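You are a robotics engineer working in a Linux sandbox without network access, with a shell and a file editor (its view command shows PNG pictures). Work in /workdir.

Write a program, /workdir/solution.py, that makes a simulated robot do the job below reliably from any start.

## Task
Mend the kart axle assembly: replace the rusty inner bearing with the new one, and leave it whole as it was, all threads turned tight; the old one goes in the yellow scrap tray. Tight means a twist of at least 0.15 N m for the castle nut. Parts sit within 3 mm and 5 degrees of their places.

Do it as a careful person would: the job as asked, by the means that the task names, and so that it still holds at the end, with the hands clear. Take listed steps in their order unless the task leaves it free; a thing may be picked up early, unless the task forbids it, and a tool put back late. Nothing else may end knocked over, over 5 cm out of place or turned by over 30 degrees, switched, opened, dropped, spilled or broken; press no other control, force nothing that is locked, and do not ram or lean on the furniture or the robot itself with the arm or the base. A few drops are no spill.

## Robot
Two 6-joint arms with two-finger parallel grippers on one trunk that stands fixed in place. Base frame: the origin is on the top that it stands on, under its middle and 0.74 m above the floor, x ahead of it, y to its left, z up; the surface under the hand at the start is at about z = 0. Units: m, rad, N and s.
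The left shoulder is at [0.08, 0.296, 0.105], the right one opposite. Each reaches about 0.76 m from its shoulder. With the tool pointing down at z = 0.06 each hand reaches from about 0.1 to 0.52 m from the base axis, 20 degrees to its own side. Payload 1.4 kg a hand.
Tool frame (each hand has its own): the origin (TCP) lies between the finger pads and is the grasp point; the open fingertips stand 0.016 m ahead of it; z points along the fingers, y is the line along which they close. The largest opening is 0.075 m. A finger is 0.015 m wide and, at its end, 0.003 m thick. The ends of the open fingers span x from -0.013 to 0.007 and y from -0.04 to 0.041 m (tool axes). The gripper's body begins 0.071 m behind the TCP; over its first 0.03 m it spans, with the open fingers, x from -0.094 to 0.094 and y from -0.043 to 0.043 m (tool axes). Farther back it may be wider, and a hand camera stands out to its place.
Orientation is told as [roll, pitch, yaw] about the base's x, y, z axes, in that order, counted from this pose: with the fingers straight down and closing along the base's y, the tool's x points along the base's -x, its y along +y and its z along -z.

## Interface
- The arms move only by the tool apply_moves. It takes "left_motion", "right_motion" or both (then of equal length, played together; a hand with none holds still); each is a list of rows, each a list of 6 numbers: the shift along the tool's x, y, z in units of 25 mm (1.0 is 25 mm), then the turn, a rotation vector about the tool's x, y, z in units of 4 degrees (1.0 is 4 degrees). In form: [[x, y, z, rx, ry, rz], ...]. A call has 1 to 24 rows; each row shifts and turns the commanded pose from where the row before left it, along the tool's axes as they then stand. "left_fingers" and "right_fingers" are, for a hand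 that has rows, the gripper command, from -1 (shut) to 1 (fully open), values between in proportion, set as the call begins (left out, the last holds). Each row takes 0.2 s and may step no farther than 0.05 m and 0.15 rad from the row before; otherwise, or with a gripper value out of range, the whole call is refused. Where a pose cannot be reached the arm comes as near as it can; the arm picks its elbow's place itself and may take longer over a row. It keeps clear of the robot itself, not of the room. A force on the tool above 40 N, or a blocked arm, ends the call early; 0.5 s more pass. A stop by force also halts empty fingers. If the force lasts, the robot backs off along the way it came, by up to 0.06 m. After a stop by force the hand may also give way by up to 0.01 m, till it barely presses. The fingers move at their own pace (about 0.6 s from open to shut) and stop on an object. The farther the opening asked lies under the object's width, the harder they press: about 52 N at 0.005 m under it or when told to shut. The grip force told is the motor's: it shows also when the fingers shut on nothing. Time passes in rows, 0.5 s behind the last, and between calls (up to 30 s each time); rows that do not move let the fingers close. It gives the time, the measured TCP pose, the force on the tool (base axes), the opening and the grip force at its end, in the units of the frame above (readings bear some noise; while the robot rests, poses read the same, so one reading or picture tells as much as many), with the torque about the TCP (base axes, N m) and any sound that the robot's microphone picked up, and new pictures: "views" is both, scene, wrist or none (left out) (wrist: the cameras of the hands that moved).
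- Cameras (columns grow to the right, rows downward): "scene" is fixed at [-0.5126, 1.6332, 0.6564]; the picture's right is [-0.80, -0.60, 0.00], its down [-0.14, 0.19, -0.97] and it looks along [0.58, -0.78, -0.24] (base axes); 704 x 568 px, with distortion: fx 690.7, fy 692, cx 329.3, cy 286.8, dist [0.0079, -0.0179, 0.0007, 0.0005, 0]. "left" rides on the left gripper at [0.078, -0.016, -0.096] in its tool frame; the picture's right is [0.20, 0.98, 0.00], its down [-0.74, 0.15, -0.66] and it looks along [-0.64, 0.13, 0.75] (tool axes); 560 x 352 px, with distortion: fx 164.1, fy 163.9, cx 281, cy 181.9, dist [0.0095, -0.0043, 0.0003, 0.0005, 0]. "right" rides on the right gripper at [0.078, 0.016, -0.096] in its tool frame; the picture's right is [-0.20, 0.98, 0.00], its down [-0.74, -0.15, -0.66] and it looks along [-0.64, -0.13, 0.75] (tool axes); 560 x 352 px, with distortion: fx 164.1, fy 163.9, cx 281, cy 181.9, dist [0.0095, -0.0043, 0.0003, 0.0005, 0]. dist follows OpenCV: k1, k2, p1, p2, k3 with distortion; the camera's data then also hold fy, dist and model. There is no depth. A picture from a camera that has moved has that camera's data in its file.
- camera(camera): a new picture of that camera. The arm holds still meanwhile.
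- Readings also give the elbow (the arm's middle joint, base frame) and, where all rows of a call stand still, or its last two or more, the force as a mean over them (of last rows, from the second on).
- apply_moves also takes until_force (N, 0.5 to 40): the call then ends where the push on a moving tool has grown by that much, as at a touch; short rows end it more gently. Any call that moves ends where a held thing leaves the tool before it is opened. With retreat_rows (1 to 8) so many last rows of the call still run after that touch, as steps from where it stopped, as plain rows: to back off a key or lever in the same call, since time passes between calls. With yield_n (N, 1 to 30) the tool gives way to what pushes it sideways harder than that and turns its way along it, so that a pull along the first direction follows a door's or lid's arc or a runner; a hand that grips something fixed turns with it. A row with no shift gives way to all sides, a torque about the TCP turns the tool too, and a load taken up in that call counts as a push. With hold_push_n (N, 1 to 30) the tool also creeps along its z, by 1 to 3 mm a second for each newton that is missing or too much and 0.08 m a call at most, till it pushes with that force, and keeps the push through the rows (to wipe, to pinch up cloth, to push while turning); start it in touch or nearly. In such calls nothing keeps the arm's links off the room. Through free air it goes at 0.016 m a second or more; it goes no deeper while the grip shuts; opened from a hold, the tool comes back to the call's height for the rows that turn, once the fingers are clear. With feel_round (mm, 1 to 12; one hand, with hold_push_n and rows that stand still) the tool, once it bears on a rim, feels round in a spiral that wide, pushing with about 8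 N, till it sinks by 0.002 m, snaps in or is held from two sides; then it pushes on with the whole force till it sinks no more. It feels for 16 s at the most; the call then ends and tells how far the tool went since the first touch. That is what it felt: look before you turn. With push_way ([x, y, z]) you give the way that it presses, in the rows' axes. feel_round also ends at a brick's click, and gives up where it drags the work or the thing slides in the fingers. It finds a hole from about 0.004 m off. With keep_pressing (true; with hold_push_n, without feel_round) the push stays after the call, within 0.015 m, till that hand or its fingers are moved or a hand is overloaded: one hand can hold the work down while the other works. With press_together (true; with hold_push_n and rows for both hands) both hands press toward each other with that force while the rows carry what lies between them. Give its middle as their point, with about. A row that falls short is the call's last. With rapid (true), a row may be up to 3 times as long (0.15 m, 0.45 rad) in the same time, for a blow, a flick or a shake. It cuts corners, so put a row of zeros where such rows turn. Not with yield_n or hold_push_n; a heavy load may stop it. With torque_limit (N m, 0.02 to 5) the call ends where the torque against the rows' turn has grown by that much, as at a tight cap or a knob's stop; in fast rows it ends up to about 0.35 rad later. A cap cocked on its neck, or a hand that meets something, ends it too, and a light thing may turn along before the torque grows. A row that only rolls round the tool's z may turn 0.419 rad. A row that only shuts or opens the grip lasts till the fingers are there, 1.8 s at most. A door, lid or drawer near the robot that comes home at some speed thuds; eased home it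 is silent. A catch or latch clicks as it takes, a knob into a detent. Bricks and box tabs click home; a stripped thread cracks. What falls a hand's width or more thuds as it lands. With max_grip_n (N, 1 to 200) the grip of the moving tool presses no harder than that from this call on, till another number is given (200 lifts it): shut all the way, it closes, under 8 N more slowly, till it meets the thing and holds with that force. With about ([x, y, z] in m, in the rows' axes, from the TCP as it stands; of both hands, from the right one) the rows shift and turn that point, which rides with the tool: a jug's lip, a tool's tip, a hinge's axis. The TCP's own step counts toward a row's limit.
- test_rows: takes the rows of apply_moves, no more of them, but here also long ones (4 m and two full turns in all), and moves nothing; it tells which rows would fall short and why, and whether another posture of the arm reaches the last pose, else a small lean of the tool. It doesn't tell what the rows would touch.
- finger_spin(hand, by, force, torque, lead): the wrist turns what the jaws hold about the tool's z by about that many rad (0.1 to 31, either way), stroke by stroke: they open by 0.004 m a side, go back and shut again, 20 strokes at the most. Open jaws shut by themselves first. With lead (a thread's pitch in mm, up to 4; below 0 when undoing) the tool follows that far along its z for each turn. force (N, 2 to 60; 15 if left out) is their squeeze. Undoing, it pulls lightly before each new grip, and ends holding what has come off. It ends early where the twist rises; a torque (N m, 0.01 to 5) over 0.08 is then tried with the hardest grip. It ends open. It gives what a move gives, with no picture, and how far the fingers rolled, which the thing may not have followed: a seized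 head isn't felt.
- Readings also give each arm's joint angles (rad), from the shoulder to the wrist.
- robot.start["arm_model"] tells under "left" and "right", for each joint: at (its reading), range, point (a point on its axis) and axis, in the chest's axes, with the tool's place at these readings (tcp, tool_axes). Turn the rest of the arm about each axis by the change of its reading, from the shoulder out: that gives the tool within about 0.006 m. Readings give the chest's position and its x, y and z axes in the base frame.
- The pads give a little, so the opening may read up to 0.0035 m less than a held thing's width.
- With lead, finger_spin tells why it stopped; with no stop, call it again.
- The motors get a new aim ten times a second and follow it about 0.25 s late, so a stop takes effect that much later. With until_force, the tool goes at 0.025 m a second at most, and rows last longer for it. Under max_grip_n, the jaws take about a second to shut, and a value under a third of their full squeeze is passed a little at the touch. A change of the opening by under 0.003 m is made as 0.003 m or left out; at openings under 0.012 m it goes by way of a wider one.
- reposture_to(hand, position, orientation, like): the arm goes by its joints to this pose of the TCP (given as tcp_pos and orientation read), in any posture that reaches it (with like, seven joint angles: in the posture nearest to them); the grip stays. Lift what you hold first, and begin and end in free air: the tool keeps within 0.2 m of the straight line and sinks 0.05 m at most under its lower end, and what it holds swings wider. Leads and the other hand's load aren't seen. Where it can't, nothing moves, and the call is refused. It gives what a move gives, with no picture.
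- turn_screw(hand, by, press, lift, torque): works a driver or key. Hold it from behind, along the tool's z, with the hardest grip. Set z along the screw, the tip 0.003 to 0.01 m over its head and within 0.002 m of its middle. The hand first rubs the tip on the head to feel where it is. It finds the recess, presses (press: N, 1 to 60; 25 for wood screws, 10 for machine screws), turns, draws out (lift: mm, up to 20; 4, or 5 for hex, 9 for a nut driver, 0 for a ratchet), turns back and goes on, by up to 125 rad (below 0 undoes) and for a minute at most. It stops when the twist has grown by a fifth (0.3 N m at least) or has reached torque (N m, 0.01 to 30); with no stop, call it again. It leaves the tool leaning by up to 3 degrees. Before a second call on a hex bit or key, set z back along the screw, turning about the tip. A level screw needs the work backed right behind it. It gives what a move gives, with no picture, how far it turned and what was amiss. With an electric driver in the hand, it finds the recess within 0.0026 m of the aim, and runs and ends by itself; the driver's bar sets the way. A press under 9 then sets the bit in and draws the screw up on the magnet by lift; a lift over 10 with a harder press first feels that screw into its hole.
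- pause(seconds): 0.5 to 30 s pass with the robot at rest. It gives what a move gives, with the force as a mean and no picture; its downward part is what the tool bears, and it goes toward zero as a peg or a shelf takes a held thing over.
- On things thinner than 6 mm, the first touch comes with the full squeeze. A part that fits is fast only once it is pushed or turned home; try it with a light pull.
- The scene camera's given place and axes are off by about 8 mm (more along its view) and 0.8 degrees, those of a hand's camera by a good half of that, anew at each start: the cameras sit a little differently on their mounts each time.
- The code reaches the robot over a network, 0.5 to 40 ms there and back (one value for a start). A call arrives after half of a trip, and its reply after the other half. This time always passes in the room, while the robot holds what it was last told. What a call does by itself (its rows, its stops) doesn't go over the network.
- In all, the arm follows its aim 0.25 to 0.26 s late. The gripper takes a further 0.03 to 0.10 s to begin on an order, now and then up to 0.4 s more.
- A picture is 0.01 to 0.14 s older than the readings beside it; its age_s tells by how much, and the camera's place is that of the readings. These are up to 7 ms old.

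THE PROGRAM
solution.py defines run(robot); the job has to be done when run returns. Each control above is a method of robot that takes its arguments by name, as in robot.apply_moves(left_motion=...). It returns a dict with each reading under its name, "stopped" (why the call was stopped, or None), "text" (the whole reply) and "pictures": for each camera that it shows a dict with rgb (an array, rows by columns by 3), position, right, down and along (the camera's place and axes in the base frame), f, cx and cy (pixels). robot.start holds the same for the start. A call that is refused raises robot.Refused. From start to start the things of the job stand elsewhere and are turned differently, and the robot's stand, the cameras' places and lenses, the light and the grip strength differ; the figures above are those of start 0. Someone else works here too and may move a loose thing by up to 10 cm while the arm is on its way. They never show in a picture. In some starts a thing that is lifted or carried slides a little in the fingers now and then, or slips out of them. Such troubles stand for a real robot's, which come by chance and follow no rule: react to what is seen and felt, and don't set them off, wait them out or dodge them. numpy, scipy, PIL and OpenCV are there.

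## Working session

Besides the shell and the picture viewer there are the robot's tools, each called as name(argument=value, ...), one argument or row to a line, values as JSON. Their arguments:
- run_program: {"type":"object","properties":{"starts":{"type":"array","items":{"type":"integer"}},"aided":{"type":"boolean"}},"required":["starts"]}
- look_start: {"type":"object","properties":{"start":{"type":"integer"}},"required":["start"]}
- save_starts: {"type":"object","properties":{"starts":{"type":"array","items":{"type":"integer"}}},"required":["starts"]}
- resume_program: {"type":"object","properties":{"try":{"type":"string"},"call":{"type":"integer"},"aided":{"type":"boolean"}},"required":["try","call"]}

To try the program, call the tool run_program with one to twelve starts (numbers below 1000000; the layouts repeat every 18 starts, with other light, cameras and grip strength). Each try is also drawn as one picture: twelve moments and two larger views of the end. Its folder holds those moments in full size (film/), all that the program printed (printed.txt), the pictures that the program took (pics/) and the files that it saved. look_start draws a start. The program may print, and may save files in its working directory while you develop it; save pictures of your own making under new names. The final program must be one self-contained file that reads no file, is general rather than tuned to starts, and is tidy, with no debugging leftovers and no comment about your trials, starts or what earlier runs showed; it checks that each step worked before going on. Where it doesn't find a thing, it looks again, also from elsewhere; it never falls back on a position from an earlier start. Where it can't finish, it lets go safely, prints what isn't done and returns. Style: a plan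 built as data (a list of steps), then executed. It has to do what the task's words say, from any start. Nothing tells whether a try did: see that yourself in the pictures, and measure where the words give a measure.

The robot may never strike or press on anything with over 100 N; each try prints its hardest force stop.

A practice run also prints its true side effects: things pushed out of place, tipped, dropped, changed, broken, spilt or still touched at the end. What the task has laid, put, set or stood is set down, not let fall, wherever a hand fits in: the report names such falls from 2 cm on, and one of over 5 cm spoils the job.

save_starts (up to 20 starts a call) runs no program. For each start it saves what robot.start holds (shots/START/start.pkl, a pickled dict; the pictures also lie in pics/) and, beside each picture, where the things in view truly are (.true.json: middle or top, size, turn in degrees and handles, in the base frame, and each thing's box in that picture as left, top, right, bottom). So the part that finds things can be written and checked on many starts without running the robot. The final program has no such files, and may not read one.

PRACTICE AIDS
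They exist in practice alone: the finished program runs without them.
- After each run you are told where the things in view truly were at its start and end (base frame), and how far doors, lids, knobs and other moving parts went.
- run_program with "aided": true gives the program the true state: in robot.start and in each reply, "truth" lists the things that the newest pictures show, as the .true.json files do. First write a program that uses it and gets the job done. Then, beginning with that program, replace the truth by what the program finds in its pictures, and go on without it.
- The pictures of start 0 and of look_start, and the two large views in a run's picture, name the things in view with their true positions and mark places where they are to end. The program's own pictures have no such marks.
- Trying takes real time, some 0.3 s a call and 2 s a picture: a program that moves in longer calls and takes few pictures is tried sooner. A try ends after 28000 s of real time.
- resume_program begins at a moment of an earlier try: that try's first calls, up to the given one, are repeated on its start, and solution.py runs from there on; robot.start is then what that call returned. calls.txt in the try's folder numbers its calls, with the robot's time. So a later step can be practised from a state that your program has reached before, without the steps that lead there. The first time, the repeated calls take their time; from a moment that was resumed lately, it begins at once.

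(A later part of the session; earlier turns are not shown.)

run_program(
  starts=[16,12,2,11,14,19,21,23,26,27,34,35],
  aided=true,
)

```text
start 16: the program ran to its end; ended at 413 s after 298 calls; force stops 0; side effects: none; picture: runs/022_start16/film.png
truly, at the start (base frame, m): new bearing middle [0.085, -0.146, 0.006], turned 140.0 degrees; kart hub middle [0.215, -0.12, 0.066], turned -90.0 degrees; dust cap middle [0.215, -0.12, 0.11], turned -90.0 degrees; yellow scrap tray top [0.32, 0.1, 0.004], turned -90.0 degrees; yellow scrap tray middle [0.32, 0.1, 0.014], turned -90.0 degrees; motor leaflet middle [0.54, 0.341, 0.133], turned 180.0 degrees; kart axle leaflet middle [0.532, -0.031, 0.133], turned -78.0 degrees; carton leaflet middle [0.44, -0.621, 0.133], turned 0.0 degrees; new spark plug middle [0.238, 0.515, 0.049], turned 180.0 degrees; reed block middle [0.172, 0.515, 0.027], turned 180.0 degrees; parts block middle [0.16, 0.515, 0.013], turned 180.0 degrees; finned cylinder middle [0.653, 0.526, 0.026], turned -174.0 degrees; small carburetor middle [0.085, 0.515, 0.064], turned 180.0 degrees
truly, at the end (base frame, m): new bearing middle [0.085, -0.146, 0.006], turned 140.0 degrees; bearing spacer tube middle [0.215, -0.12, 0.066], turned -89.0 degrees; kart hub middle [0.215, -0.119, 0.066], turned -85.0 degrees; flanged outer bearing middle [0.134, -0.021, 0.008], turned -64.0 degrees; axle collar middle [0.315, -0.203, 0.005], turned -119.0 degrees; castle nut middle [0.093, -0.08, 0.008], turned -128.0 degrees; dust cap middle [0.255, -0.243, 0.025], turned -123.0 degrees; yellow scrap tray top [0.32, 0.1, 0.004], turned -90.0 degrees; new spark plug middle [0.238, 0.515, 0.049], turned 180.0 degrees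; reed block middle [0.172, 0.515, 0.027], turned 180.0 degrees; motor leaflet middle [0.54, 0.341, 0.133], turned 180.0 degrees; yellow scrap tray middle [0.32, 0.1, 0.014], turned -90.0 degrees; small carburetor middle [0.085, 0.515, 0.064], turned 180.0 degrees; parts block middle [0.16, 0.515, 0.013], turned 180.0 degrees; kart axle leaflet middle [0.532, -0.031, 0.133], turned -78.0 degrees; carton leaflet middle [0.44, -0.621, 0.133], turned 0.0 degrees
[349s #221] set_aside hub: Lost('the hub is lost')
[365s #236] set_aside spacer: Mishap('the fingers met something above the spacer')
[373s #245] set_aside spacer: Mishap('the fingers met something above the spacer')
[381s #254] set_aside spacer: Mishap('the fingers met something above the spacer')
[389s #263] set_aside spacer: Mishap('the fingers met something above the spacer')
[397s #272] set_aside spacer: Mishap('the fingers met something above the spacer')
[405s #281] set_aside spacer: Mishap('the fingers met something above the spacer')
Stopped: the fingers met something above the spacer. Not done: lift off the spacer; put the rusty bearing in the scrap tray; fit the new bearing; fit the spacer; fit the hub; turn the hub as it was; fit the outer bearing; fit the collar; screw the castle nut tight; press on the dust cap; take the hands clear
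end 413s calls 284 cpu 23 [('r', True), ('l', False)]

start 12: the program ran to its end; ended at 969 s after 720 calls; force stops 0; side effects: none; picture: runs/022_start12/film.png
truly, at the start (base frame, m): new bearing middle [0.349, 0.128, 0.006], turned -52.0 degrees; kart hub middle [0.215, 0.03, 0.066], turned -90.0 degrees; dust cap middle [0.215, 0.03, 0.11], turned -90.0 degrees; yellow scrap tray top [0.32, 0.25, 0.004], turned -90.0 degrees; yellow scrap tray middle [0.32, 0.25, 0.014], turned -90.0 degrees; carton leaflet middle [0.44, -0.471, 0.133], turned 0.0 degrees; kart axle leaflet middle [0.535, 0.13, 0.133], turned -82.0 degrees; motor leaflet middle [0.54, 0.491, 0.133], turned 180.0 degrees; new spark plug middle [0.238, 0.665, 0.049], turned 180.0 degrees; reed block middle [0.172, 0.665, 0.027], turned 180.0 degrees; parts block middle [0.16, 0.665, 0.013], turned 180.0 degrees
truly, at the end (base frame, m): kart hub middle [0.215, 0.031, 0.066], turned -91.0 degrees; dust cap middle [0.215, 0.031, 0.11], turned -91.0 degrees; rusty inner bearing middle [0.324, 0.252, 0.01], turned -42.0 degrees; yellow scrap tray top [0.321, 0.253, 0.004], turned -90.0 degrees; yellow scrap tray middle [0.321, 0.253, 0.014], turned -90.0 degrees; carton leaflet middle [0.44, -0.471, 0.133], turned 0.0 degrees; kart axle leaflet middle [0.535, 0.13, 0.133], turned -82.0 degrees; motor leaflet middle [0.54, 0.491, 0.133], turned 180.0 degrees
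end 969s calls 704 cpu 39 [('l', True), ('r', False)]

start 2: the program ran to its end; ended at 1046 s after 803 calls; force stops 0; side effects: none; picture: runs/022_start2/film.png
truly, at the start (base frame, m): new bearing middle [0.43, -0.232, 0.006], turned 141.0 degrees; kart hub middle [0.315, 0.03, 0.066], turned -90.0 degrees; dust cap middle [0.315, 0.03, 0.11], turned -90.0 degrees; yellow scrap tray top [0.42, 0.25, 0.004], turned -90.0 degrees; yellow scrap tray middle [0.42, 0.25, 0.014], turned -90.0 degrees; carton leaflet middle [0.54, -0.471, 0.133], turned 0.0 degrees; motor leaflet middle [0.64, 0.491, 0.133], turned 180.0 degrees; kart axle leaflet middle [0.62, 0.001, 0.133], turned -97.0 degrees; new spark plug middle [0.338, 0.665, 0.049], turned 180.0 degrees; reed block middle [0.272, 0.665, 0.027], turned 180.0 degrees; label feeder middle [0.23, -0.654, 0.038], turned 0.0 degrees; parts block middle [0.26, 0.665, 0.013], turned 180.0 degrees; small returns carton left top flap middle [0.43, -0.695, 0.01], turned to 0.0 degrees (shut 90.0, open 0.0); small returns carton front top flap middle [0.465, -0.691, 0.004], turned to 0.0 degrees (shut 90.0, open 0.0); small carburetor middle [0.185, 0.665, 0.064], turned 180.0 degrees
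truly, at the end (base frame, m): kart hub middle [0.315, 0.031, 0.066], turned -90.0 degrees; dust cap middle [0.315, 0.031, 0.11], turned -90.0 degrees; rusty inner bearing middle [0.425, 0.249, 0.01], turned -53.0 degrees; yellow scrap tray top [0.42, 0.25, 0.004], turned -90.0 degrees; yellow scrap tray middle [0.42, 0.25, 0.014], turned -90.0 degrees; carton leaflet middle [0.54, -0.471, 0.133], turned 0.0 degrees
truly, parts that move: small returns carton left top flap turns from 90 (shut) to 0 (open) degrees: 0 at the start, 0 to 0 on the way, 0 at the end; small returns carton front top flap turns from 90 (shut) to 0 (open) degrees: 0 at the start, 0 to 0 on the way, 0 at the end
end 1046s calls 787 cpu 48 [('l', True), ('r', True)]

start 11: the program ran to its end; ended at 598 s after 482 calls; force stops 0; side effects: none; picture: runs/022_start11/film.png
truly, at the start (base frame, m): kart hub middle [0.315, 0.03, 0.066], turned -90.0 degrees; dust cap middle [0.315, 0.03, 0.11], turned -90.0 degrees; yellow scrap tray top [0.42, 0.25, 0.004], turned -90.0 degrees; yellow scrap tray middle [0.42, 0.25, 0.014], turned -90.0 degrees; carton leaflet middle [0.54, -0.471, 0.133], turned 0.0 degrees; kart axle leaflet middle [0.597, 0.044, 0.133], turned -94.0 degrees; motor leaflet middle [0.64, 0.491, 0.133], turned 180.0 degrees; new spark plug middle [0.338, 0.665, 0.049], turned 180.0 degrees; label feeder middle [0.23, -0.654, 0.038], turned 0.0 degrees; reed block middle [0.272, 0.665, 0.027], turned 180.0 degrees; parts block middle [0.26, 0.665, 0.013], turned 180.0 degrees; small returns carton left top flap middle [0.43, -0.695, 0.01], turned to 0.0 degrees (shut 90.0, open 0.0); small carburetor middle [0.185, 0.665, 0.064], turned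 180.0 degrees
truly, at the end (base frame, m): bearing spacer tube middle [0.315, 0.03, 0.066], turned -92.0 degrees; kart hub middle [0.315, 0.03, 0.066], turned -90.0 degrees; flanged outer bearing middle [0.436, 0.052, 0.008], turned -78.0 degrees; axle collar middle [0.257, -0.069, 0.005], turned -103.0 degrees; castle nut middle [0.215, 0.093, 0.008], turned -81.0 degrees; dust cap middle [0.314, 0.152, 0.025], turned -74.0 degrees; yellow scrap tray top [0.42, 0.25, 0.004], turned -90.0 degrees; yellow scrap tray middle [0.42, 0.25, 0.014], turned -90.0 degrees; carton leaflet middle [0.54, -0.471, 0.133], turned 0.0 degrees
truly, parts that move: small returns carton left top flap turns from 90 (shut) to 0 (open) degrees: 0 at the start, 0 to 0 on the way, 0 at the end
[461s #374] set_aside hub: Lost('the hub is lost')
[548s #428] set_aside spacer: Mishap('the fingers met something above the spacer')
[556s #437] set_aside spacer: Mishap('the fingers met something above the spacer')
[564s #446] set_aside spacer: Mishap('the fingers met something above the spacer')
[573s #455] set_aside spacer: Mishap('the fingers met something above the spacer')
[581s #464] set_aside spacer: Mishap('the fingers met something above the spacer')
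[589s #473] set_aside spacer: Mishap('the fingers met something above the spacer')
Stopped: the fingers met something above the spacer. Not done: lift off the spacer; put the rusty bearing in the scrap tray; fit the new bearing; fit the spacer; fit the hub; turn the hub as it was; fit the outer bearing; fit the collar; screw the castle nut tight; press on the dust cap; take the hands clear
end 598s calls 476 cpu 38 [('l', True), ('r', True)]

start 14: the program ran to its end; ended at 937 s after 719 calls; force stops 0; side effects: none; picture: runs/022_start14/film.png
truly, at the start (base frame, m): new bearing middle [0.353, -0.287, 0.006], turned 77.0 degrees; kart hub middle [0.315, -0.12, 0.066], turned -90.0 degrees; dust cap middle [0.315, -0.12, 0.11], turned -90.0 degrees; yellow scrap tray top [0.42, 0.1, 0.004], turned -90.0 degrees; yellow scrap tray middle [0.42, 0.1, 0.014], turned -90.0 degrees; motor leaflet middle [0.64, 0.341, 0.133], turned 180.0 degrees; new spark plug middle [0.338, 0.515, 0.049], turned 180.0 degrees; kart axle leaflet middle [0.626, -0.046, 0.133], turned -98.0 degrees; reed block middle [0.272, 0.515, 0.027], turned 180.0 degrees; parts block middle [0.26, 0.515, 0.013], turned 180.0 degrees; carton leaflet middle [0.54, -0.621, 0.133], turned 0.0 degrees; small carburetor middle [0.185, 0.515, 0.064], turned 180.0 degrees; filter dish middle [0.35, 0.615, 0.006], turned 180.0 degrees; pleated filter middle [0.26, 0.615, 0.014], turned 180.0 degrees
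truly, at the end (base frame, m): kart hub middle [0.315, -0.121, 0.066], turned -91.0 degrees; dust cap middle [0.315, -0.121, 0.11], turned -90.0 degrees; rusty inner bearing middle [0.425, 0.104, 0.01], turned -77.0 degrees; yellow scrap tray top [0.42, 0.1, 0.004], turned -90.0 degrees; small carburetor middle [0.185, 0.515, 0.064], turned 180.0 degrees; new spark plug middle [0.338, 0.515, 0.049], turned 180.0 degrees; reed block middle [0.272, 0.515, 0.027], turned 180.0 degrees; parts block middle [0.26, 0.515, 0.013], turned 180.0 degrees; yellow scrap tray middle [0.42, 0.1, 0.014], turned -90.0 degrees
[567s #434] mount outer bearing: Lost('the outer bearing is lost')
end 937s calls 702 cpu 41 [('r', True), ('l', False)]

start 19: the program ran to its end; ended at 933 s after 711 calls; force stops 0; side effects: none; picture: runs/022_start19/film.png
truly, at the start (base frame, m): new bearing middle [0.124, -0.026, 0.006], turned 114.0 degrees; kart hub middle [0.265, -0.07, 0.066], turned -90.0 degrees; dust cap middle [0.265, -0.07, 0.11], turned -90.0 degrees; yellow scrap tray top [0.37, 0.15, 0.004], turned -90.0 degrees; yellow scrap tray middle [0.37, 0.15, 0.014], turned -90.0 degrees; new spark plug middle [0.288, 0.565, 0.049], turned 180.0 degrees; reed block middle [0.222, 0.565, 0.027], turned 180.0 degrees; carton leaflet middle [0.49, -0.571, 0.133], turned 0.0 degrees; parts block middle [0.21, 0.565, 0.013], turned 180.0 degrees; motor leaflet middle [0.59, 0.391, 0.133], turned 180.0 degrees; small carburetor middle [0.135, 0.565, 0.064], turned 180.0 degrees; kart axle leaflet middle [0.601, -0.028, 0.133], turned -79.0 degrees; filter dish middle [0.3, 0.665, 0.006], turned 180.0 degrees; pleated filter middle [0.21, 0.665, 0.014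], turned 180.0 degrees; filter cover middle [0.12, 0.655, 0.005], turned 180.0 degrees
truly, at the end (base frame, m): new bearing middle [0.265, -0.07, 0.042], turned 86.0 degrees; kart hub middle [0.265, -0.071, 0.066], turned -90.0 degrees; dust cap middle [0.265, -0.071, 0.11], turned -88.0 degrees; rusty inner bearing middle [0.376, 0.157, 0.01], turned -83.0 degrees; yellow scrap tray top [0.37, 0.15, 0.004], turned -90.0 degrees; yellow scrap tray middle [0.37, 0.15, 0.014], turned -90.0 degrees; new spark plug middle [0.288, 0.565, 0.049], turned 180.0 degrees; reed block middle [0.222, 0.565, 0.027], turned 180.0 degrees; small carburetor middle [0.135, 0.565, 0.064], turned 180.0 degrees; parts block middle [0.21, 0.565, 0.013], turned 180.0 degrees; motor leaflet middle [0.59, 0.391, 0.133], turned 180.0 degrees; carton leaflet middle [0.49, -0.571, 0.133], turned 0.0 degrees
end 933s calls 695 cpu 38 [('r', True), ('l', False)]

start 21: the program ran to its end; ended at 990 s after 724 calls; force stops 0; side effects: none; picture: runs/022_start21/film.png
truly, at the start (base frame, m): new bearing middle [0.105, 0.057, 0.006], turned 74.0 degrees; kart hub middle [0.165, -0.07, 0.066], turned -90.0 degrees; dust cap middle [0.165, -0.07, 0.11], turned -90.0 degrees; yellow scrap tray top [0.27, 0.15, 0.004], turned -90.0 degrees; motor leaflet middle [0.49, 0.393, 0.133], turned 180.0 degrees; yellow scrap tray middle [0.27, 0.15, 0.014], turned -90.0 degrees; carton leaflet middle [0.39, -0.571, 0.133], turned 0.0 degrees; kart axle leaflet middle [0.512, -0.008, 0.133], turned -108.0 degrees; new spark plug middle [0.188, 0.565, 0.049], turned 180.0 degrees; finned cylinder middle [0.603, 0.576, 0.026], turned -174.0 degrees; reed block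 middle [0.122, 0.565, 0.027], turned 180.0 degrees; parts block middle [0.11, 0.565, 0.013], turned 180.0 degrees; filter dish middle [0.2, 0.665, 0.006], turned 180.0 degrees; small carburetor middle [0.035, 0.565, 0.064], turned 180.0 degrees
truly, at the end (base frame, m): new bearing middle [0.165, -0.07, 0.042], turned -11.0 degrees; kart hub middle [0.165, -0.07, 0.066], turned -91.0 degrees; dust cap middle [0.165, -0.07, 0.11], turned -90.0 degrees; rusty inner bearing middle [0.272, 0.155, 0.01], turned -93.0 degrees; yellow scrap tray top [0.27, 0.15, 0.004], turned -90.0 degrees; motor leaflet middle [0.49, 0.393, 0.133], turned 180.0 degrees; yellow scrap tray middle [0.27, 0.15, 0.014], turned -90.0 degrees; carton leaflet middle [0.39, -0.571, 0.133], turned 0.0 degrees; new spark plug middle [0.188, 0.565, 0.049], turned 180.0 degrees; reed block middle [0.122, 0.565, 0.027], turned 180.0 degrees; parts block middle [0.11, 0.565, 0.013], turned 180.0 degrees
end 990s calls 708 cpu 41 [('r', True), ('l', False)]

start 23: the program ran to its end; ended at 1028 s after 801 calls; force stops 0; side effects: none; picture: runs/022_start23/film.png
truly, at the start (base frame, m): new bearing middle [0.378, -0.106, 0.006], turned -32.0 degrees; kart hub middle [0.315, 0.03, 0.066], turned -90.0 degrees; dust cap middle [0.315, 0.03, 0.11], turned -90.0 degrees; yellow scrap tray top [0.42, 0.25, 0.004], turned -90.0 degrees; yellow scrap tray middle [0.42, 0.25, 0.014], turned -90.0 degrees; carton leaflet middle [0.54, -0.471, 0.133], turned 0.0 degrees; motor leaflet middle [0.64, 0.491, 0.133], turned 180.0 degrees; kart axle leaflet middle [0.616, 0.038, 0.133], turned -83.0 degrees; new spark plug middle [0.338, 0.665, 0.049], turned 180.0 degrees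; reed block middle [0.272, 0.665, 0.027], turned 180.0 degrees; label feeder middle [0.23, -0.654, 0.038], turned 0.0 degrees; parts block middle [0.26, 0.665, 0.013], turned 180.0 degrees; small returns carton left top flap middle [0.43, -0.695, 0.01], turned to 0.0 degrees (shut 90.0, open 0.0); small returns carton front top flap middle [0.465, -0.691, 0.004], turned to 0.0 degrees (shut 90.0, open 0.0); small carburetor middle [0.185, 0.665, 0.064], turned 180.0 degrees
truly, at the end (base frame, m): kart hub middle [0.315, 0.03, 0.066], turned -92.0 degrees; dust cap middle [0.315, 0.03, 0.11], turned -76.0 degrees; rusty inner bearing middle [0.426, 0.249, 0.01], turned -52.0 degrees; yellow scrap tray top [0.42, 0.25, 0.004], turned -90.0 degrees; yellow scrap tray middle [0.42, 0.25, 0.014], turned -90.0 degrees; carton leaflet middle [0.54, -0.471, 0.133], turned 0.0 degrees
truly, parts that move: small returns carton left top flap turns from 90 (shut) to 0 (open) degrees: 0 at the start, 0 to 0 on the way, 0 at the end; small returns carton front top flap turns from 90 (shut) to 0 (open) degrees: 0 at the start, 0 to 0 on the way, 0 at the end
[554s #413] mount hub: Lost('the hub is lost')
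[951s #712] press dust cap: Mishap('the dust cap does not snap home')
end 1028s calls 781 cpu 44 [('l', True), ('r', False)]

start 26: the program ran to its end; ended at 1080 s after 826 calls; force stops 0; side effects: none; picture: runs/022_start26/film.png
truly, at the start (base frame, m): new bearing middle [0.39, -0.125, 0.006], turned -106.0 degrees; kart hub middle [0.315, -0.02, 0.066], turned -90.0 degrees; dust cap middle [0.315, -0.02, 0.11], turned -90.0 degrees; yellow scrap tray top [0.42, 0.2, 0.004], turned -90.0 degrees; yellow scrap tray middle [0.42, 0.2, 0.014], turned -90.0 degrees; carton leaflet middle [0.54, -0.521, 0.133], turned 0.0 degrees; motor leaflet middle [0.64, 0.441, 0.133], turned 180.0 degrees; new spark plug middle [0.338, 0.615, 0.049], turned 180.0 degrees; reed block middle [0.272, 0.615, 0.027], turned 180.0 degrees; parts block middle [0.26, 0.615, 0.013], turned 180.0 degrees; kart axle leaflet middle [0.634, 0.016, 0.133], turned -79.0 degrees; small carburetor middle [0.185, 0.615, 0.064], turned 180.0 degrees; filter dish middle [0.35, 0.715, 0.006], turned 180.0 degrees; label feeder middle [0.23, -0.704, 0.038], turned 0.0 degrees
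truly, at the end (base frame, m): new bearing middle [0.315, -0.02, 0.042], turned -86.0 degrees; bearing spacer tube middle [0.315, -0.02, 0.066], turned -91.0 degrees; kart hub middle [0.316, -0.02, 0.066], turned -88.0 degrees; dust cap middle [0.316, -0.02, 0.11], turned -117.0 degrees; rusty inner bearing middle [0.424, 0.201, 0.01], turned -52.0 degrees; yellow scrap tray top [0.42, 0.2, 0.004], turned -90.0 degrees; yellow scrap tray middle [0.42, 0.2, 0.014], turned -90.0 degrees; new spark plug middle [0.338, 0.615, 0.049], turned 180.0 degrees; small carburetor middle [0.185, 0.615, 0.064], turned 180.0 degrees; reed block middle [0.272, 0.615, 0.027], turned 180.0 degrees; carton leaflet middle [0.54, -0.521, 0.133], turned 0.0 degrees; parts block middle [0.26, 0.615, 0.013], turned 180.0 degrees
[1012s #741] press dust cap: Mishap('the dust cap does not snap home')
end 1080s calls 809 cpu 50 [('r', True), ('l', True)]

start 27: the program ran to its end; ended at 984 s after 743 calls; force stops 0; side effects: none; picture: runs/022_start27/film.png
truly, at the start (base frame, m): new bearing middle [0.111, 0.151, 0.006], turned -5.0 degrees; kart hub middle [0.215, 0.03, 0.066], turned -90.0 degrees; dust cap middle [0.215, 0.03, 0.11], turned -90.0 degrees; yellow scrap tray top [0.32, 0.25, 0.004], turned -90.0 degrees; yellow scrap tray middle [0.32, 0.25, 0.014], turned -90.0 degrees; carton leaflet middle [0.44, -0.471, 0.133], turned 0.0 degrees; kart axle leaflet middle [0.535, 0.087, 0.133], turned -103.0 degrees; motor leaflet middle [0.54, 0.491, 0.133], turned 180.0 degrees; new spark plug middle [0.238, 0.665, 0.049], turned 180.0 degrees; reed block middle [0.172, 0.665, 0.027], turned 180.0 degrees
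truly, at the end (base frame, m): kart hub middle [0.214, 0.03, 0.066], turned -89.0 degrees; dust cap middle [0.214, 0.03, 0.11], turned -90.0 degrees; rusty inner bearing middle [0.321, 0.25, 0.01], turned -40.0 degrees; yellow scrap tray top [0.32, 0.25, 0.004], turned -90.0 degrees; yellow scrap tray middle [0.32, 0.25, 0.014], turned -90.0 degrees; carton leaflet middle [0.44, -0.471, 0.133], turned 0.0 degrees; kart axle leaflet middle [0.535, 0.087, 0.133], turned -103.0 degrees; motor leaflet middle [0.54, 0.491, 0.133], turned 180.0 degrees
[546s #397] mount hub: Lost('the hub is lost')
end 984s calls 726 cpu 42 [('l', True), ('r', False)]

start 34: the program ran to its end; ended at 983 s after 732 calls; force stops 0; side effects: none; picture: runs/022_start34/film.png
truly, at the start (base frame, m): new bearing middle [0.085, -0.146, 0.006], turned 140.0 degrees; kart hub middle [0.215, -0.12, 0.066], turned -90.0 degrees; dust cap middle [0.215, -0.12, 0.11], turned -90.0 degrees; yellow scrap tray top [0.32, 0.1, 0.004], turned -90.0 degrees; yellow scrap tray middle [0.32, 0.1, 0.014], turned -90.0 degrees; motor leaflet middle [0.54, 0.341, 0.133], turned 180.0 degrees; kart axle leaflet middle [0.532, -0.031, 0.133], turned -78.0 degrees; carton leaflet middle [0.44, -0.621, 0.133], turned 0.0 degrees; new spark plug middle [0.238, 0.515, 0.049], turned 180.0 degrees; reed block middle [0.172, 0.515, 0.027], turned 180.0 degrees; parts block middle [0.16, 0.515, 0.013], turned 180.0 degrees; finned cylinder middle [0.653, 0.526, 0.026], turned -174.0 degrees; small carburetor middle [0.085, 0.515, 0.064], turned 180.0 degrees
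truly, at the end (base frame, m): new bearing middle [0.215, -0.12, 0.042], turned 175.0 degrees; kart hub middle [0.214, -0.12, 0.066], turned -90.0 degrees; flanged outer bearing middle [0.215, -0.12, 0.093], turned -89.0 degrees; dust cap middle [0.214, -0.12, 0.11], turned -90.0 degrees; rusty inner bearing middle [0.321, 0.101, 0.01], turned -80.0 degrees; yellow scrap tray top [0.32, 0.1, 0.004], turned -90.0 degrees; new spark plug middle [0.238, 0.515, 0.049], turned 180.0 degrees; motor leaflet middle [0.54, 0.341, 0.133], turned 180.0 degrees; reed block middle [0.172, 0.515, 0.027], turned 180.0 degrees; yellow scrap tray middle [0.32, 0.1, 0.014], turned -90.0 degrees; parts block middle [0.16, 0.515, 0.013], turned 180.0 degrees; small carburetor middle [0.085, 0.515, 0.064], turned 180.0 degrees; kart axle leaflet middle [0.532, -0.031, 0.133], turned -78.0 degrees
end 983s calls 708 cpu 47 [('r', True), ('l', True)]

start 35: the program ran to its end; ended at 975 s after 760 calls; force stops 0; side effects: none; picture: runs/022_start35/film.png
truly, at the start (base frame, m): new bearing middle [0.417, -0.163, 0.006], turned -120.0 degrees; kart hub middle [0.315, 0.08, 0.066], turned -90.0 degrees; dust cap middle [0.315, 0.08, 0.11], turned -90.0 degrees; yellow scrap tray top [0.42, 0.3, 0.004], turned -90.0 degrees; yellow scrap tray middle [0.42, 0.3, 0.014], turned -90.0 degrees; carton leaflet middle [0.54, -0.421, 0.133], turned 0.0 degrees; kart axle leaflet middle [0.635, 0.062, 0.133], turned -84.0 degrees; motor leaflet middle [0.64, 0.541, 0.133], turned 180.0 degrees; label feeder middle [0.23, -0.604, 0.038], turned 0.0 degrees; small returns carton left top flap middle [0.43, -0.645, 0.01], turned to 0.0 degrees (shut 90.0,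 open 0.0); small returns carton front top flap middle [0.465, -0.641, 0.004], turned to 0.0 degrees (shut 90.0, open 0.0); new spark plug middle [0.338, 0.715, 0.049], turned 180.0 degrees; reed block middle [0.272, 0.715, 0.027], turned 180.0 degrees; small returns carton left wall middle [0.43, -0.73, 0.01], turned to 2.0 degrees (shut 90.0, open 0.0)
truly, at the end (base frame, m): kart hub middle [0.315, 0.081, 0.066], turned -91.0 degrees; dust cap middle [0.315, 0.081, 0.11], turned -89.0 degrees; rusty inner bearing middle [0.426, 0.3, 0.01], turned -45.0 degrees; yellow scrap tray top [0.42, 0.3, 0.004], turned -90.0 degrees; yellow scrap tray middle [0.42, 0.3, 0.014], turned -90.0 degrees; carton leaflet middle [0.54, -0.421, 0.133], turned 0.0 degrees; label feeder middle [0.23, -0.604, 0.038], turned 0.0 degrees
truly, parts that move: small returns carton left top flap turns from 90 (shut) to 0 (open) degrees: 0 at the start, 0 to 0 on the way, 0 at the end; small returns carton front top flap turns from 90 (shut) to 0 (open) degrees: 0 at the start, 0 to 0 on the way, 0 at the end; small returns carton left wall turns from 90 (shut) to 0 (open) degrees: 2 at the start, 2 to 2 on the way, 2 at the end
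end 975s calls 744 cpu 40 [('l', True), ('r', False)]
```

```bash
cd /workdir && python3 tmp/summ.py 022_start16 022_start11 | grep -E "^---|hub|spacer" | cut -c1-300; sed -n '/===== set_aside hub/,/#236/p' runs/022_start16/trace.txt | cut -c1-230 | head -48
```

```text
--- 022_start16
set_aside hub          #205   26s s0.92 L-1.9 STOP#220 !!#221'the hub is lost') f- f- f(+20.2,+28.1)0.45
set_aside spacer       #228   48s s0.96 L24.0 !!#236'the fingers met something above the spacer') s0.94 L24.1 !!#245'the fingers met something above the spacer') s0.92 L24.4 !!#254'the fingers met something above the spacer') s0.94 L24.7 !!#263'the fingers met something above the spacer') s0.92 L24.
--- 022_start11
set_aside hub          #359   83s s0.89 L-0.4 STOP#373 !!#374'the hub is lost') f- f- f- f- f- f- f- f- s0.82 s0.62 s0.78 s0.77 s0.93 s0.77 s0.69 f(+25.4,+24.4)0.45
set_aside spacer       #417   62s s0.72 L25.4 !!#428'the fingers met something above the spacer') s0.76 L25.2 !!#437'the fingers met something above the spacer') s0.7 L25.4 !!#446'the fingers met something above the spacer') s0.72 L25.1 !!#455'the fingers met something above the spacer') s0.74 L25.3
# ===== set_aside hub
# > take_off hub rl
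206 r 334.6 at [ -0.9   1.5 167.3] [49.9 17.5] lag [ 0.6  2.8 -0. ] [ 0.2 -0.3  0.4] F [0.3, 2.5, 1.7] Tz -0.01 w 62.3 rows 13 
207 r picture
#   stand share 0.92
208 r 336.2 at [ -1.1  -0.8 121.3] [49.6 17.1] lag [0.2 0.7 0. ] [-0.1 -0.   0.2] F [0.8, 2.5, 1.6] Tz -0.02 w 62.3 rows 5 
209 r 336.9 at [ -1.6  -1.4 117.2] [49.6 17. ] lag [-0.2  0.5 -0.1] [-0.3  0.   0.2] F [0.8, 1.6, 1.1] Tz -0.01 w 62.3 rows 1 
210 r 337.8 at [ -1.   -1.2 112.2] [49.6 17.2] lag [ 0.3  0.7 -0.1] [-0.1 -0.2  0.2] F [1.8, 2.6, 1.8] Tz -0.01 w 62.3 rows 2 
211 r 338.7 at [ -1.2  -1.7 105.8] [49.5 17.2] lag [-0.3  0.6 -0.4] [-0.2 -0.2  0.3] F [2.3, 1.8, 2.0] Tz 0.01 w 62.3 rows 2 
212 r 339.6 at [ -1.4  -2.2 100.2] [49.4 17.1] lag [-0.1 -0.3 -0.1] [-0.2 -0.1  0.1] F [1.2, 1.5, 2.0] Tz 0.01 w 62.3 rows 2 
213 r 340.6 at [-1.1 -1.6 95.5] [49.5 17.3] lag [-0.   0.   1.2] [-0.1 -0.2  0.2] F [1.2, 0.7, 1.2] Tz 0.0 w 62.3 rows 2 
214 r 341.5 at [-1.  -1.  90.1] [49.5 17.6] lag [0.3 0.3 1.8] [ 0.1 -0.4  0.1] F [1.0, 1.7, 1.8] Tz 0.02 w 62.3 rows 2 
215 r 342.2 at [-1.5 -1.8 87.3] [49.4 17.4] lag [-0.3 -0.2  0.9] [-0.  -0.3  0.1] F [0.9, 1.3, 1.0] Tz 0.02 w 62.3 rows 1 
#   = lower P[-1.2 -1.4 89.2][49.4 17.2] -> -0.0019
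216 r 342.9 at [-2.4 -1.3 87.1] [49.6 17.3] lag [-0.7 -0.8 -0.8] [ 0.2 -0.2  0. ] F [-1.3, -1.2, -0.2] Tz 0.01 w 62.3 rows 1 
217 r 343.8 at [-1.  -1.2 88. ] [49.3 17. ] lag [-0.7 -0.3 -1.6] [-0.  -0.1 -0. ] F [-0.4, 1.3, -0.4] Tz -0.04 w 62.3 rows 1 
218 r 344.5 at [-1.4 -1.  88.9] [49.4 17. ] lag [-1.1  0.3 -1.7] [-0.1  0.   0.1] F [-2.2, -2.0, -1.6] Tz -0.01 w 62.3 rows 1 
219 r 345.9 at [-1.9 -1.1 88.9] [49.5 16.9] lag [-1.6  0.2 -1.7] [-0.1  0.2  0.2] F [-2.1, -1.5, 0.0] Tz -0.04 w 50.8 rows 1 
220 r 347.9 at [ -1.7  -0.7 140.1] [49.5 16.8] lag [ -2.6   0.5 -57.8] [0.3 0.3 0.2] F [-1.6, 0.9, 0.0] Tz -0.17 w 10.9 rows 16 stopped in row 8 (right hand): the held thing left the tool; the commanded pose is now the measured on
221 r 349.0 at [ -1.7  -0.6 139.9] [49.5 16.8] lag [-0.3  0.2 -0.2] [-0.   0.1  0.1] F [0.2, 0.7, -0.1] Tz -0.02 w 61.7 rows 1 
# !! take_off hub rl Lost('the hub is lost')
# !!!! set_aside hub Lost('the hub is lost')
# > recover the hub is lost
222 r 349.9 at [ -2.2  -1.  163.7] [49.7 16.8] lag [-1.2 -0.6 -1.3] [ 0.  -0.1  0.2] F [-2.9, -2.8, -3.0] Tz -0.03 w 61.7 rows 2 
# >> locate hub
223 r 351.3 at [-13.  -15.3 162.3] [49.4  8.7] lag [-0.1 -0.5  1. ] [ 0.1 -0.  -0. ] F [-0.8, -1.5, 0.1] Tz 0.02 w 74.7 rows 4 
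224 r picture
#   find hub view 224 hint [-0.6  1.1  0. ] -> None 
225 r 353.7 at [-57.9  15.  161.2] [63.8  8.8] lag [ 0.4 -0.   1.2] [ 0.2  0.  -0.2] F [0.6, 1.5, 2.1] Tz -0.02 w 74.7 rows 7 
226 r picture
#   find hub view 226 hint [-0.6  1.1  0. ] -> None 
227 r 356.9 at [ 21.1 -52.3 161. ] [36.   8.8] lag [-0.8  0.3  0.9] [ 0.1 -0.1  0.4] F [0.1, 0.9, 1.5] Tz 0.02 w 74.7 rows 11 
228 r picture
#   find hub view 228 hint [-0.6  1.1  0. ] -> [19.6 29.2  0. ] 0.45
# ===== set_aside spacer
# > take_off spacer rl
229 r 359.5 at [  0.2  -2.6 162.4] [49.1 16.7] lag [ 0.6 -0.6  0.2] [-0.4  0.3 -0. ] F [2.0, 0.5, 1.9] Tz 0.04 w 39.7 rows 7 
230 r picture
#   stand share 0.96
231 r 361.2 at [ -0.8  -1.1 111.4] [49.2 17. ] lag [0.4 0.3 3.6] [-0.1  0.2 -0.2] F [2.7, 0.7, 4.4] Tz 0.06 w 39.7 rows 6 
232 r 362.0 at [ -1.4  -0.8 111.2] [49.7 17.7] lag [0.6 0.5 6.5] [ 0.4 -0.   0.1] F [1.2, 0.4, 5.4] Tz -0.04 w 39.7 rows 1 
233 r 362.7 at [ -1.3  -0.8 110.9] [49.3 18.1] lag [-0.2  1.7  9. ] [ 1.1 -0.4  0.1] F [0.1, -1.6, 6.6] Tz 0.12 w 40.0 rows 1 
234 r 363.4 at [ -1.2  -0.4 110.3] [49.3 17.9] lag [ 0.2  2.3 10.9] [ 1.7 -0.5 -0.1] F [-1.1, -3.1, 6.2] Tz 0.01 w 40.0 rows 1 
235 r 364.1 at [ -1.4  -0.1 110.2] [49.4 17.9] lag [ 0.4  2.3 14.2] [ 1.7 -0.5 -0.1] F [-1.3, -0.7, 9.8] Tz 0.01 w 40.0 rows 1 
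236 r 364.8 at [ -2.2  -2.4 111.3] [49.5 16.7] lag [-0.7  0.5  1.1] [ 0.6  0.  -0. ] F [-1.7, -2.0, -0.8] Tz 0.0 w 39.7 rows 1 
#   = lower P[-1.2 -1.4 86.2][49.4 17.2] -> 0.024
# !! take_off spacer rl Mishap('the fingers met something above the spacer')
# !!!! set_aside spacer Mishap('the fingers met something above the spacer')
```

```bash
cd /workdir && python3 tmp/summ.py $(cd runs; ls -d 022_*) | grep -E "^(mount|press|screw|align)" | sed -E 's/ +#[0-9]+ *[0-9]+s//; s/f\([^)]*\)[0-9.]*//g; s/f-//g; s/ s[01]\.[0-9]+//g' | sort | awk '{k=$1" "$2; $1="";$2=""; a[k]=a[k]" |"$0} END{for(k in a) print k": "a[k]}' | sed -E 's/bearing|nut|cap//g; s/ +/ /g' | cut -c1-1000
```

```text
screw castle: | L10.0 L7.4 STOP#655 TT on1.49 | L10.1 L6.9 STOP#728 TT on1.44 | L6.2 L10.3 RT L5.1 STOP#680 TT on1.51 | L6.9 L11.7 RT L5.9 STOP#633 TT on1.49 | L6.9 L6.4 STOP#647 TT on1.49 | L7.4 L10.7 RT L5.3 STOP#651 TT on1.49 | L8.0 L11.3 RT L5.8 STOP#667 TT on1.49 | L8.2 L6.1 STOP#658 TT on1.37 | L9.5 L7.1 STOP#683 TT on1.57 | L9.6 L6.8 STOP#656 TT on1.52
mount new: | L6.6 L5.8 on1.51 | L6.6 L6.9 on1.50 | L6.7 L7.3 on1.42 | L7.0 L5.9 on1.50 | L7.0 L5.9 on1.51 | L7.3 L6.1 on1.48 | L7.7 L6.5 REACH#329 on1.48 | L8.3 L6.7 on1.43 | L9.2 L7.6 on1.44 | L9.5 L15.8 RT L6.7 on1.39
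mount outer: | L-0.4 !!#434'the outer is lost') L-0.4 L5.1 on1.84 | L-0.5 L7.0 on1.83 | L-0.7 L6.6 on1.61 | L-0.8 L5.6 on1.66 | L-0.8 L5.7 on1.75 | L-0.9 L9.7 on1.51 | L-1.3 L6.9 on1.71 | L-1.3 L7.3 on1.70 | L0.1 L5.6 on1.80 | L0.3 L7.0 on1.71
mount hub: | L-1.8 L5.6 on1.66 | L-0.4 !!#397'the hub is lost') L-0.1 L6.2 on1.60 | L-0.4 L39.8 RT L4.3 on1.66 | L-0.8 L41.1 RT L5.1 on1.60 | L-0.9 L4.8 on1.57 | L-1.1 L5.6 on1.60 | L-1.2 L4.8 on1.59 | L-1.2 STOP#412 !!#413'the hub is lost') L0.2 L6.1 on1.56 | L-1.4 L7.0 on1.67 | L0.2 L3.5 on1.70
mount spacer: | L-0.1 L4.5 on1.70 | L-0.2 L6.4 on1.64 | L-0.7 L5.1 on1.57 | L-0.7 L5.8 on1.58 | L-0.8 L4.2 on1.62 | L-1.1 L5.3 on1.76 | L-1.2 L5.8 on1.53 | L-1.3 L5.6 on1.68 | L0.2 L5.6 on1.49 | L0.4 L4.6 on1.76
press dust: | L-0.7 L15.0 RT L6.9 L4.7 !!#741'the dust does not snap home') spot([-120. 0. 0.],1.1268) L8.9 L-1.2 L6.4 SNAP L5.4 on1.89 | L-1.0 L4.8 L3.2 !!#712'the dust does not snap home') spot([-120. 0. 0.],-1.0951) L10.3 L-0.7 L11.4 RT L5.0 SNAP L3.1 on1.85 | L-0.7 L7.5 SNAP L5.4 on1.87 | L-0.7 L7.5 SNAP L6.1 on1.90 | L-0.7 L7.6 SNAP L5.3 on1.86 | L-0.9 L5.7 SNAP L4.5 on1.86 | L-1.0 L7.0 SNAP L4.6 on1.90 | L-1.1 L5.8 SNAP L3.2 on1.85 | L-1.6 L5.0 SNAP L4.0 on1.87 | L-1.6 L6.0 SNAP L4.5 on1.85
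mount collar: | L7.1 L6.8 on1.60 | L7.7 L6.1 on1.57 | L8.1 L6.8 on1.53 | L8.1 L6.8 on1.55 | L8.2 L30.1 RT L6.0 on1.48 | L8.4 L6.9 on1.46 | L9.2 L7.4 on1.41 | L9.5 L7.3 on1.37 | L9.5 L7.6 on1.31 | L9.9 L31.6 RT L7.9 on1.44
align hub: | studs43.0 | studs44.0 | studs44.5 | studs44.5 | studs47.0 L-0.9 studs45.0 | studs47.5 | studs47.5 L-0.5 studs45.0 | studs48.5 L-1.6 studs46.0 | studs53.0 L-0.9 studs45.5 | studs53.0 L-1.4 studs45.0
```

```bash
cd /workdir && for r in runs/018_* runs/019_* runs/022_*; do grep -B2 "held thing left" $r/trace.txt | grep -v "^#" | cut -c1-190 | sed "s|^|${r:5} |"; done; echo; grep -h "heard" runs/022_*/trace.txt | sed -E 's/.*(heard[^|]*).*/\1/' | cut -c1-80 | sort | uniq -c; sed -n '/===== press dust/,/!!!!/p' runs/022_start26/trace.txt | tail -22 | cut -c1-170;  sed -n '/===== press dust/,/!!!!/p' runs/022_start23/trace.txt | tail -14 | cut -c1-170
```

```text
018_start2 396 r 566.7 at [ 156.5 -328.3   15.7] [ 0.  29.7] lag [-0.1  0.2  5.2] [ 0.1 -0.6 -0.1] F [-3.2, 0.5, 1.8] Tz -0.02 w 40.3 rows 1 
018_start2 397 r 567.8 at [ 156.7 -328.4   27.5] [ 0.  28.6] lag [ -5.1   1.1 -10.7] [-0.1  1.6  0.1] F [-2.7, 0.9, -3.2] Tz -0.03 w 40.3 rows 3 
018_start2 398 r 569.8 at [ 151.2 -265.9   63. ] [ 8.6 28. ] lag [ 155.8 -272.3 -109.1] [ -0.6   1.5 -44.1] F [0.7, 0.3, 0.3] Tz 0.0 w 0.0 rows 20 stopped in row 4 (right hand): the held thing left the
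019_start15 493 l 630.0 at [ -4.7 123.   39.1] [-36.5  16.1] lag [-2.7  2.1 -5.1] [0.6 0.6 0. ] F [0.7, 0.7, -3.1] Tz -0.01 w 38.1 rows 3 
019_start15 494 l picture
019_start15 495 l 631.3 at [ 0.9 94.4 89.9] [-40.6  16.8] lag [  4.1  93.8 -82.6] [ 0.7  0.6 12.9] F [0.5, 0.7, -1.1] Tz 0.03 w 0.0 rows 14 stopped in row 4 (left hand): the held thing left the tool; th
022_start11 371 l 456.8 at [-1.8  1.3 88.8] [-44.7  17.6] lag [-0.4  0.  -1.3] [ 0.   0.2 -0. ] F [-1.6, 0.2, -1.4] Tz 0.03 w 61.7 rows 1 
022_start11 372 l 457.7 at [-1.4  1.4 88.8] [-44.6  17.6] lag [-1.  -0.8 -1.3] [ 0.   0.2 -0.1] F [-1.1, 2.7, -0.7] Tz -0.02 w 50.2 rows 1 
022_start11 373 l 460.3 at [ -2.3   1.3 154.4] [-44.7  17.6] lag [ -1.1   0.3 -43.6] [0.3 0.4 0. ] F [-0.3, 0.9, -0.9] Tz -0.01 w 0.0 rows 16 stopped in row 10 (left hand): the held thing left the tool;
022_start16 218 r 344.5 at [-1.4 -1.  88.9] [49.4 17. ] lag [-1.1  0.3 -1.7] [-0.1  0.   0.1] F [-2.2, -2.0, -1.6] Tz -0.01 w 62.3 rows 1 
022_start16 219 r 345.9 at [-1.9 -1.1 88.9] [49.5 16.9] lag [-1.6  0.2 -1.7] [-0.1  0.2  0.2] F [-2.1, -1.5, 0.0] Tz -0.04 w 50.8 rows 1 
022_start16 220 r 347.9 at [ -1.7  -0.7 140.1] [49.5 16.8] lag [ -2.6   0.5 -57.8] [0.3 0.3 0.2] F [-1.6, 0.9, 0.0] Tz -0.17 w 10.9 rows 16 stopped in row 8 (right hand): the held thing left the tool; t
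022_start23 411 l 550.8 at [ -64.4 -156.3   64.8] [-65.3  15.3] lag [-2.   5.6 -8.6] [1.5 0.9 0.1] F [-3.3, 7.2, -5.0] Tz 0.0 w 50.0 rows 3 
022_start23 412 l 552.8 at [ -43.7 -123.4  111.9] [-61.2  15.5] lag [ -42.3 -123.3  -87.4] [  1.4   0.8 -15. ] F [-0.7, -0.2, 0.1] Tz 0.03 w 0.0 rows 14 stopped in row 4 (left hand): the held thing left

     12 heard: pop
     10 heard: snap
725 r 983.8 at [ -2.7  -1.9 128.2] [48.  23.6] lag [-0.1 -2.1  4.8] [-0.3  0.5 -0.9] F [3.3, 3.3, 6.3] Tz 0.02 w 49.8 rows 2 
726 r 984.7 at [ -2.8  -2.1 128.4] [47.9 24.2] lag [-0.9 -2.  11.2] [ 0.   0.1 -0.9] F [1.6, 2.3, 8.3] Tz -0.04 w 49.8 rows 2 
727 r 985.5 at [ -2.5  -2.4 128.5] [47.9 23.9] lag [-1.4 -2.3  0.2] [-0.1  0.4 -0.9] F [-4.2, -3.3, -2.7] Tz -0.02 w 49.8 rows 1 
#   = lower P[ -1.7  -1.9 113.4][47.7 22.7] -> 0.015
728 r 990.9 at [ -1.1  -2.2 128.5] [48.  23.9] lag [-6.6 -1.9  5.3] [ 0.3  0.9 -0.7] F [-4.9, -3.4, -1.0] Tz -0.04 w 49.8 rows 24 
729 r 996.3 at [  0.9  -3.3 128.3] [48.2 23.6] lag [-7.8 -3.   5.1] [ 0.2  1.3 -0.5] F [-5.3, -5.0, 0.4] Tz -0.04 w 49.8 rows 24 
730 r 1001.8 at [  0.7  -5.  121.3] [48.3 21.9] lag [-11.5  -4.7  -2. ] [-0.6  2.8 -0.4] F [-7.3, -5.5, -2.6] Tz 0.01 w 49.8 rows 24 
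731 r 1002.5 at [ -0.9  -5.3 121.7] [48.1 23. ] lag [-2.8 -1.   0.5] [-0.3  1.5 -0.4] F [2.9, 2.7, 2.6] Tz 0.05 w 49.8 rows 1 
#   = feel_round [ 0.  0. 94.] 0.8331 -> True
732 r 1003.4 at [ -1.3  -4.9 120.4] [48.1 23.4] lag [-1.  -1.6  4.9] [-0.3  0.9 -0.7] F [3.1, 2.7, 6.0] Tz 0.03 w 49.8 rows 2 
733 r 1004.3 at [ -1.6  -5.  120.3] [48.2 24. ] lag [-1.3 -1.7 10.7] [ 0.2  0.5 -0.6] F [1.6, 1.7, 8.4] Tz 0.05 w 49.8 rows 2 
734 r 1005.0 at [ -2.3  -4.7 121.6] [48.3 24. ] lag [-1.5 -2.3  1.5] [ 0.2  0.5 -0.6] F [-4.3, -5.9, -3.1] Tz -0.03 w 49.8 rows 1 
#   = lower P[ -1.2  -4.9 113.4][47.7 22.7] -> 0.0069
735 r 1006.0 at [ -2.1  -4.7 121.4] [48.3 24. ] lag [-2.1 -1.5  5.9] [ 0.2  0.5 -0.4] F [-0.4, 0.7, 3.5] Tz 0.02 w 49.8 rows 2 
736 r 1006.9 at [ -1.6  -5.  120.2] [48.2 24. ] lag [-1.9 -1.7 10.8] [ 0.2  0.5 -0.5] F [1.4, 1.0, 8.4] Tz -0.01 w 49.8 rows 2 
737 r 1007.8 at [ -1.9  -5.1 120. ] [48.2 24.6] lag [-2.3 -1.8 16.7] [ 0.5  0.1 -0.5] F [0.2, 0.3, 10.6] Tz 0.01 w 49.8 rows 2 
738 r 1008.7 at [ -2.1  -5.3 119.8] [48.3 25.2] lag [-2.8 -2.1 22.6] [ 1.  -0.3 -0.5] F [0.0, 0.1, 12.2] Tz 0.0 w 49.8 rows 2 
739 r 1009.7 at [ -2.8  -5.1 119.9] [48.2 25.7] lag [-3.8 -2.1 28.6] [ 1.4 -0.7 -0.5] F [-2.2, -1.0, 15.5] Tz 0.01 w 49.8 rows 2 
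740 r 1010.6 at [ -0.9  -4.3 118.1] [48.1 26.5] lag [-2.6 -1.4 33. ] [ 2.  -1.3 -0.6] F [-3.2, -2.4, 15.7] Tz 0.0 w 49.8 rows 2 
741 r 1011.5 at [ -0.7  -3.7 120.2] [48.3 24.2] lag [-2.6 -0.9  2.2] [ 0.3  0.4 -0.5] F [-3.4, -2.6, -1.3] Tz -0.03 w 49.8 rows 2 
#   = lower P[ -1.2  -4.9 113.4][47.7 22.7] 0.032 -> 0.0047
# !!!! press dust cap Mishap('the dust cap does not snap home')
702 l 942.2 at [ -0.8   0.6 118.5] [-45.8  18.7] lag [ 1.1 -0.8  3.6] [-0.2 -0.3 -0.9] F [0.9, -2.2, 4.4] Tz -0.05 w 51.0 rows 2 
703 l 943.1 at [ -1.    0.5 117.8] [-45.8  19.4] lag [ 1.1 -1.2  8.9] [-0.6 -0.7 -0.9] F [1.5, -1.3, 5.9] Tz -0.09 w 51.0 rows 2 
704 l 943.9 at [ -1.    0.6 119.2] [-45.9  19.4] lag [ 1.4 -1.1  1.3] [-0.7 -0.7 -0.9] F [-1.3, 1.6, -1.0] Tz -0.03 w 51.0 rows 1 
#   = lower P[ -1.1   1.2 113. ][-46.   17.3] -> 0.0048
705 l 944.8 at [ -1.    0.5 118.7] [-45.9  19.4] lag [ 1.2 -1.4  5.5] [-0.7 -0.7 -1. ] F [1.9, -1.4, 4.2] Tz -0.01 w 51.0 rows 2 
706 l 945.7 at [ -1.5   0.3 117.8] [-45.9  19.7] lag [ 1.4 -1.4 10.6] [-0.9 -0.9 -0.8] F [2.4, -2.7, 7.7] Tz 0.02 w 51.0 rows 2 
707 l 946.6 at [ -1.5   0.5 117.6] [-45.8  20.2] lag [ 1.1 -2.  16.2] [-1.3 -1.3 -0.8] F [1.7, -1.3, 9.3] Tz 0.02 w 51.0 rows 2 
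708 l 947.6 at [ -1.4   0.7 117.7] [-45.9  20.6] lag [ 0.7 -2.4 21.9] [-1.6 -1.6 -1. ] F [0.3, -1.1, 12.2] Tz 0.04 w 51.0 rows 2 
709 l 948.5 at [ -1.4   1.1 117.4] [-45.9  21.7] lag [ 0.6 -2.3 27.2] [-2.3 -2.3 -1. ] F [-0.2, -0.9, 14.6] Tz 0.05 w 51.0 rows 2 
710 l 949.4 at [ -0.8   0.5 116.5] [-46.   21.8] lag [ 1.2 -2.9 31.8] [-2.4 -2.5 -1. ] F [-0.2, -0.6, 15.6] Tz 0.05 w 51.0 rows 2 
711 l 950.4 at [ -0.7   0.5 116.2] [-46.1  22.4] lag [ 1.4 -3.2 35.9] [-2.8 -2.9 -1.1] F [-1.2, 0.1, 17.7] Tz 0.04 w 51.0 rows 2 
712 l 951.3 at [  0.1   0.4 118.2] [-45.9  19.8] lag [ 2.  -3.7  2. ] [-0.9 -1.1 -1. ] F [-4.1, 2.8, -3.4] Tz 0.0 w 51.0 rows 2 
#   = lower P[ -1.1   1.2 113. ][-46.   17.3] 0.032 -> 0.0032
# !!!! press dust cap Mishap('the dust cap does not snap home')
```

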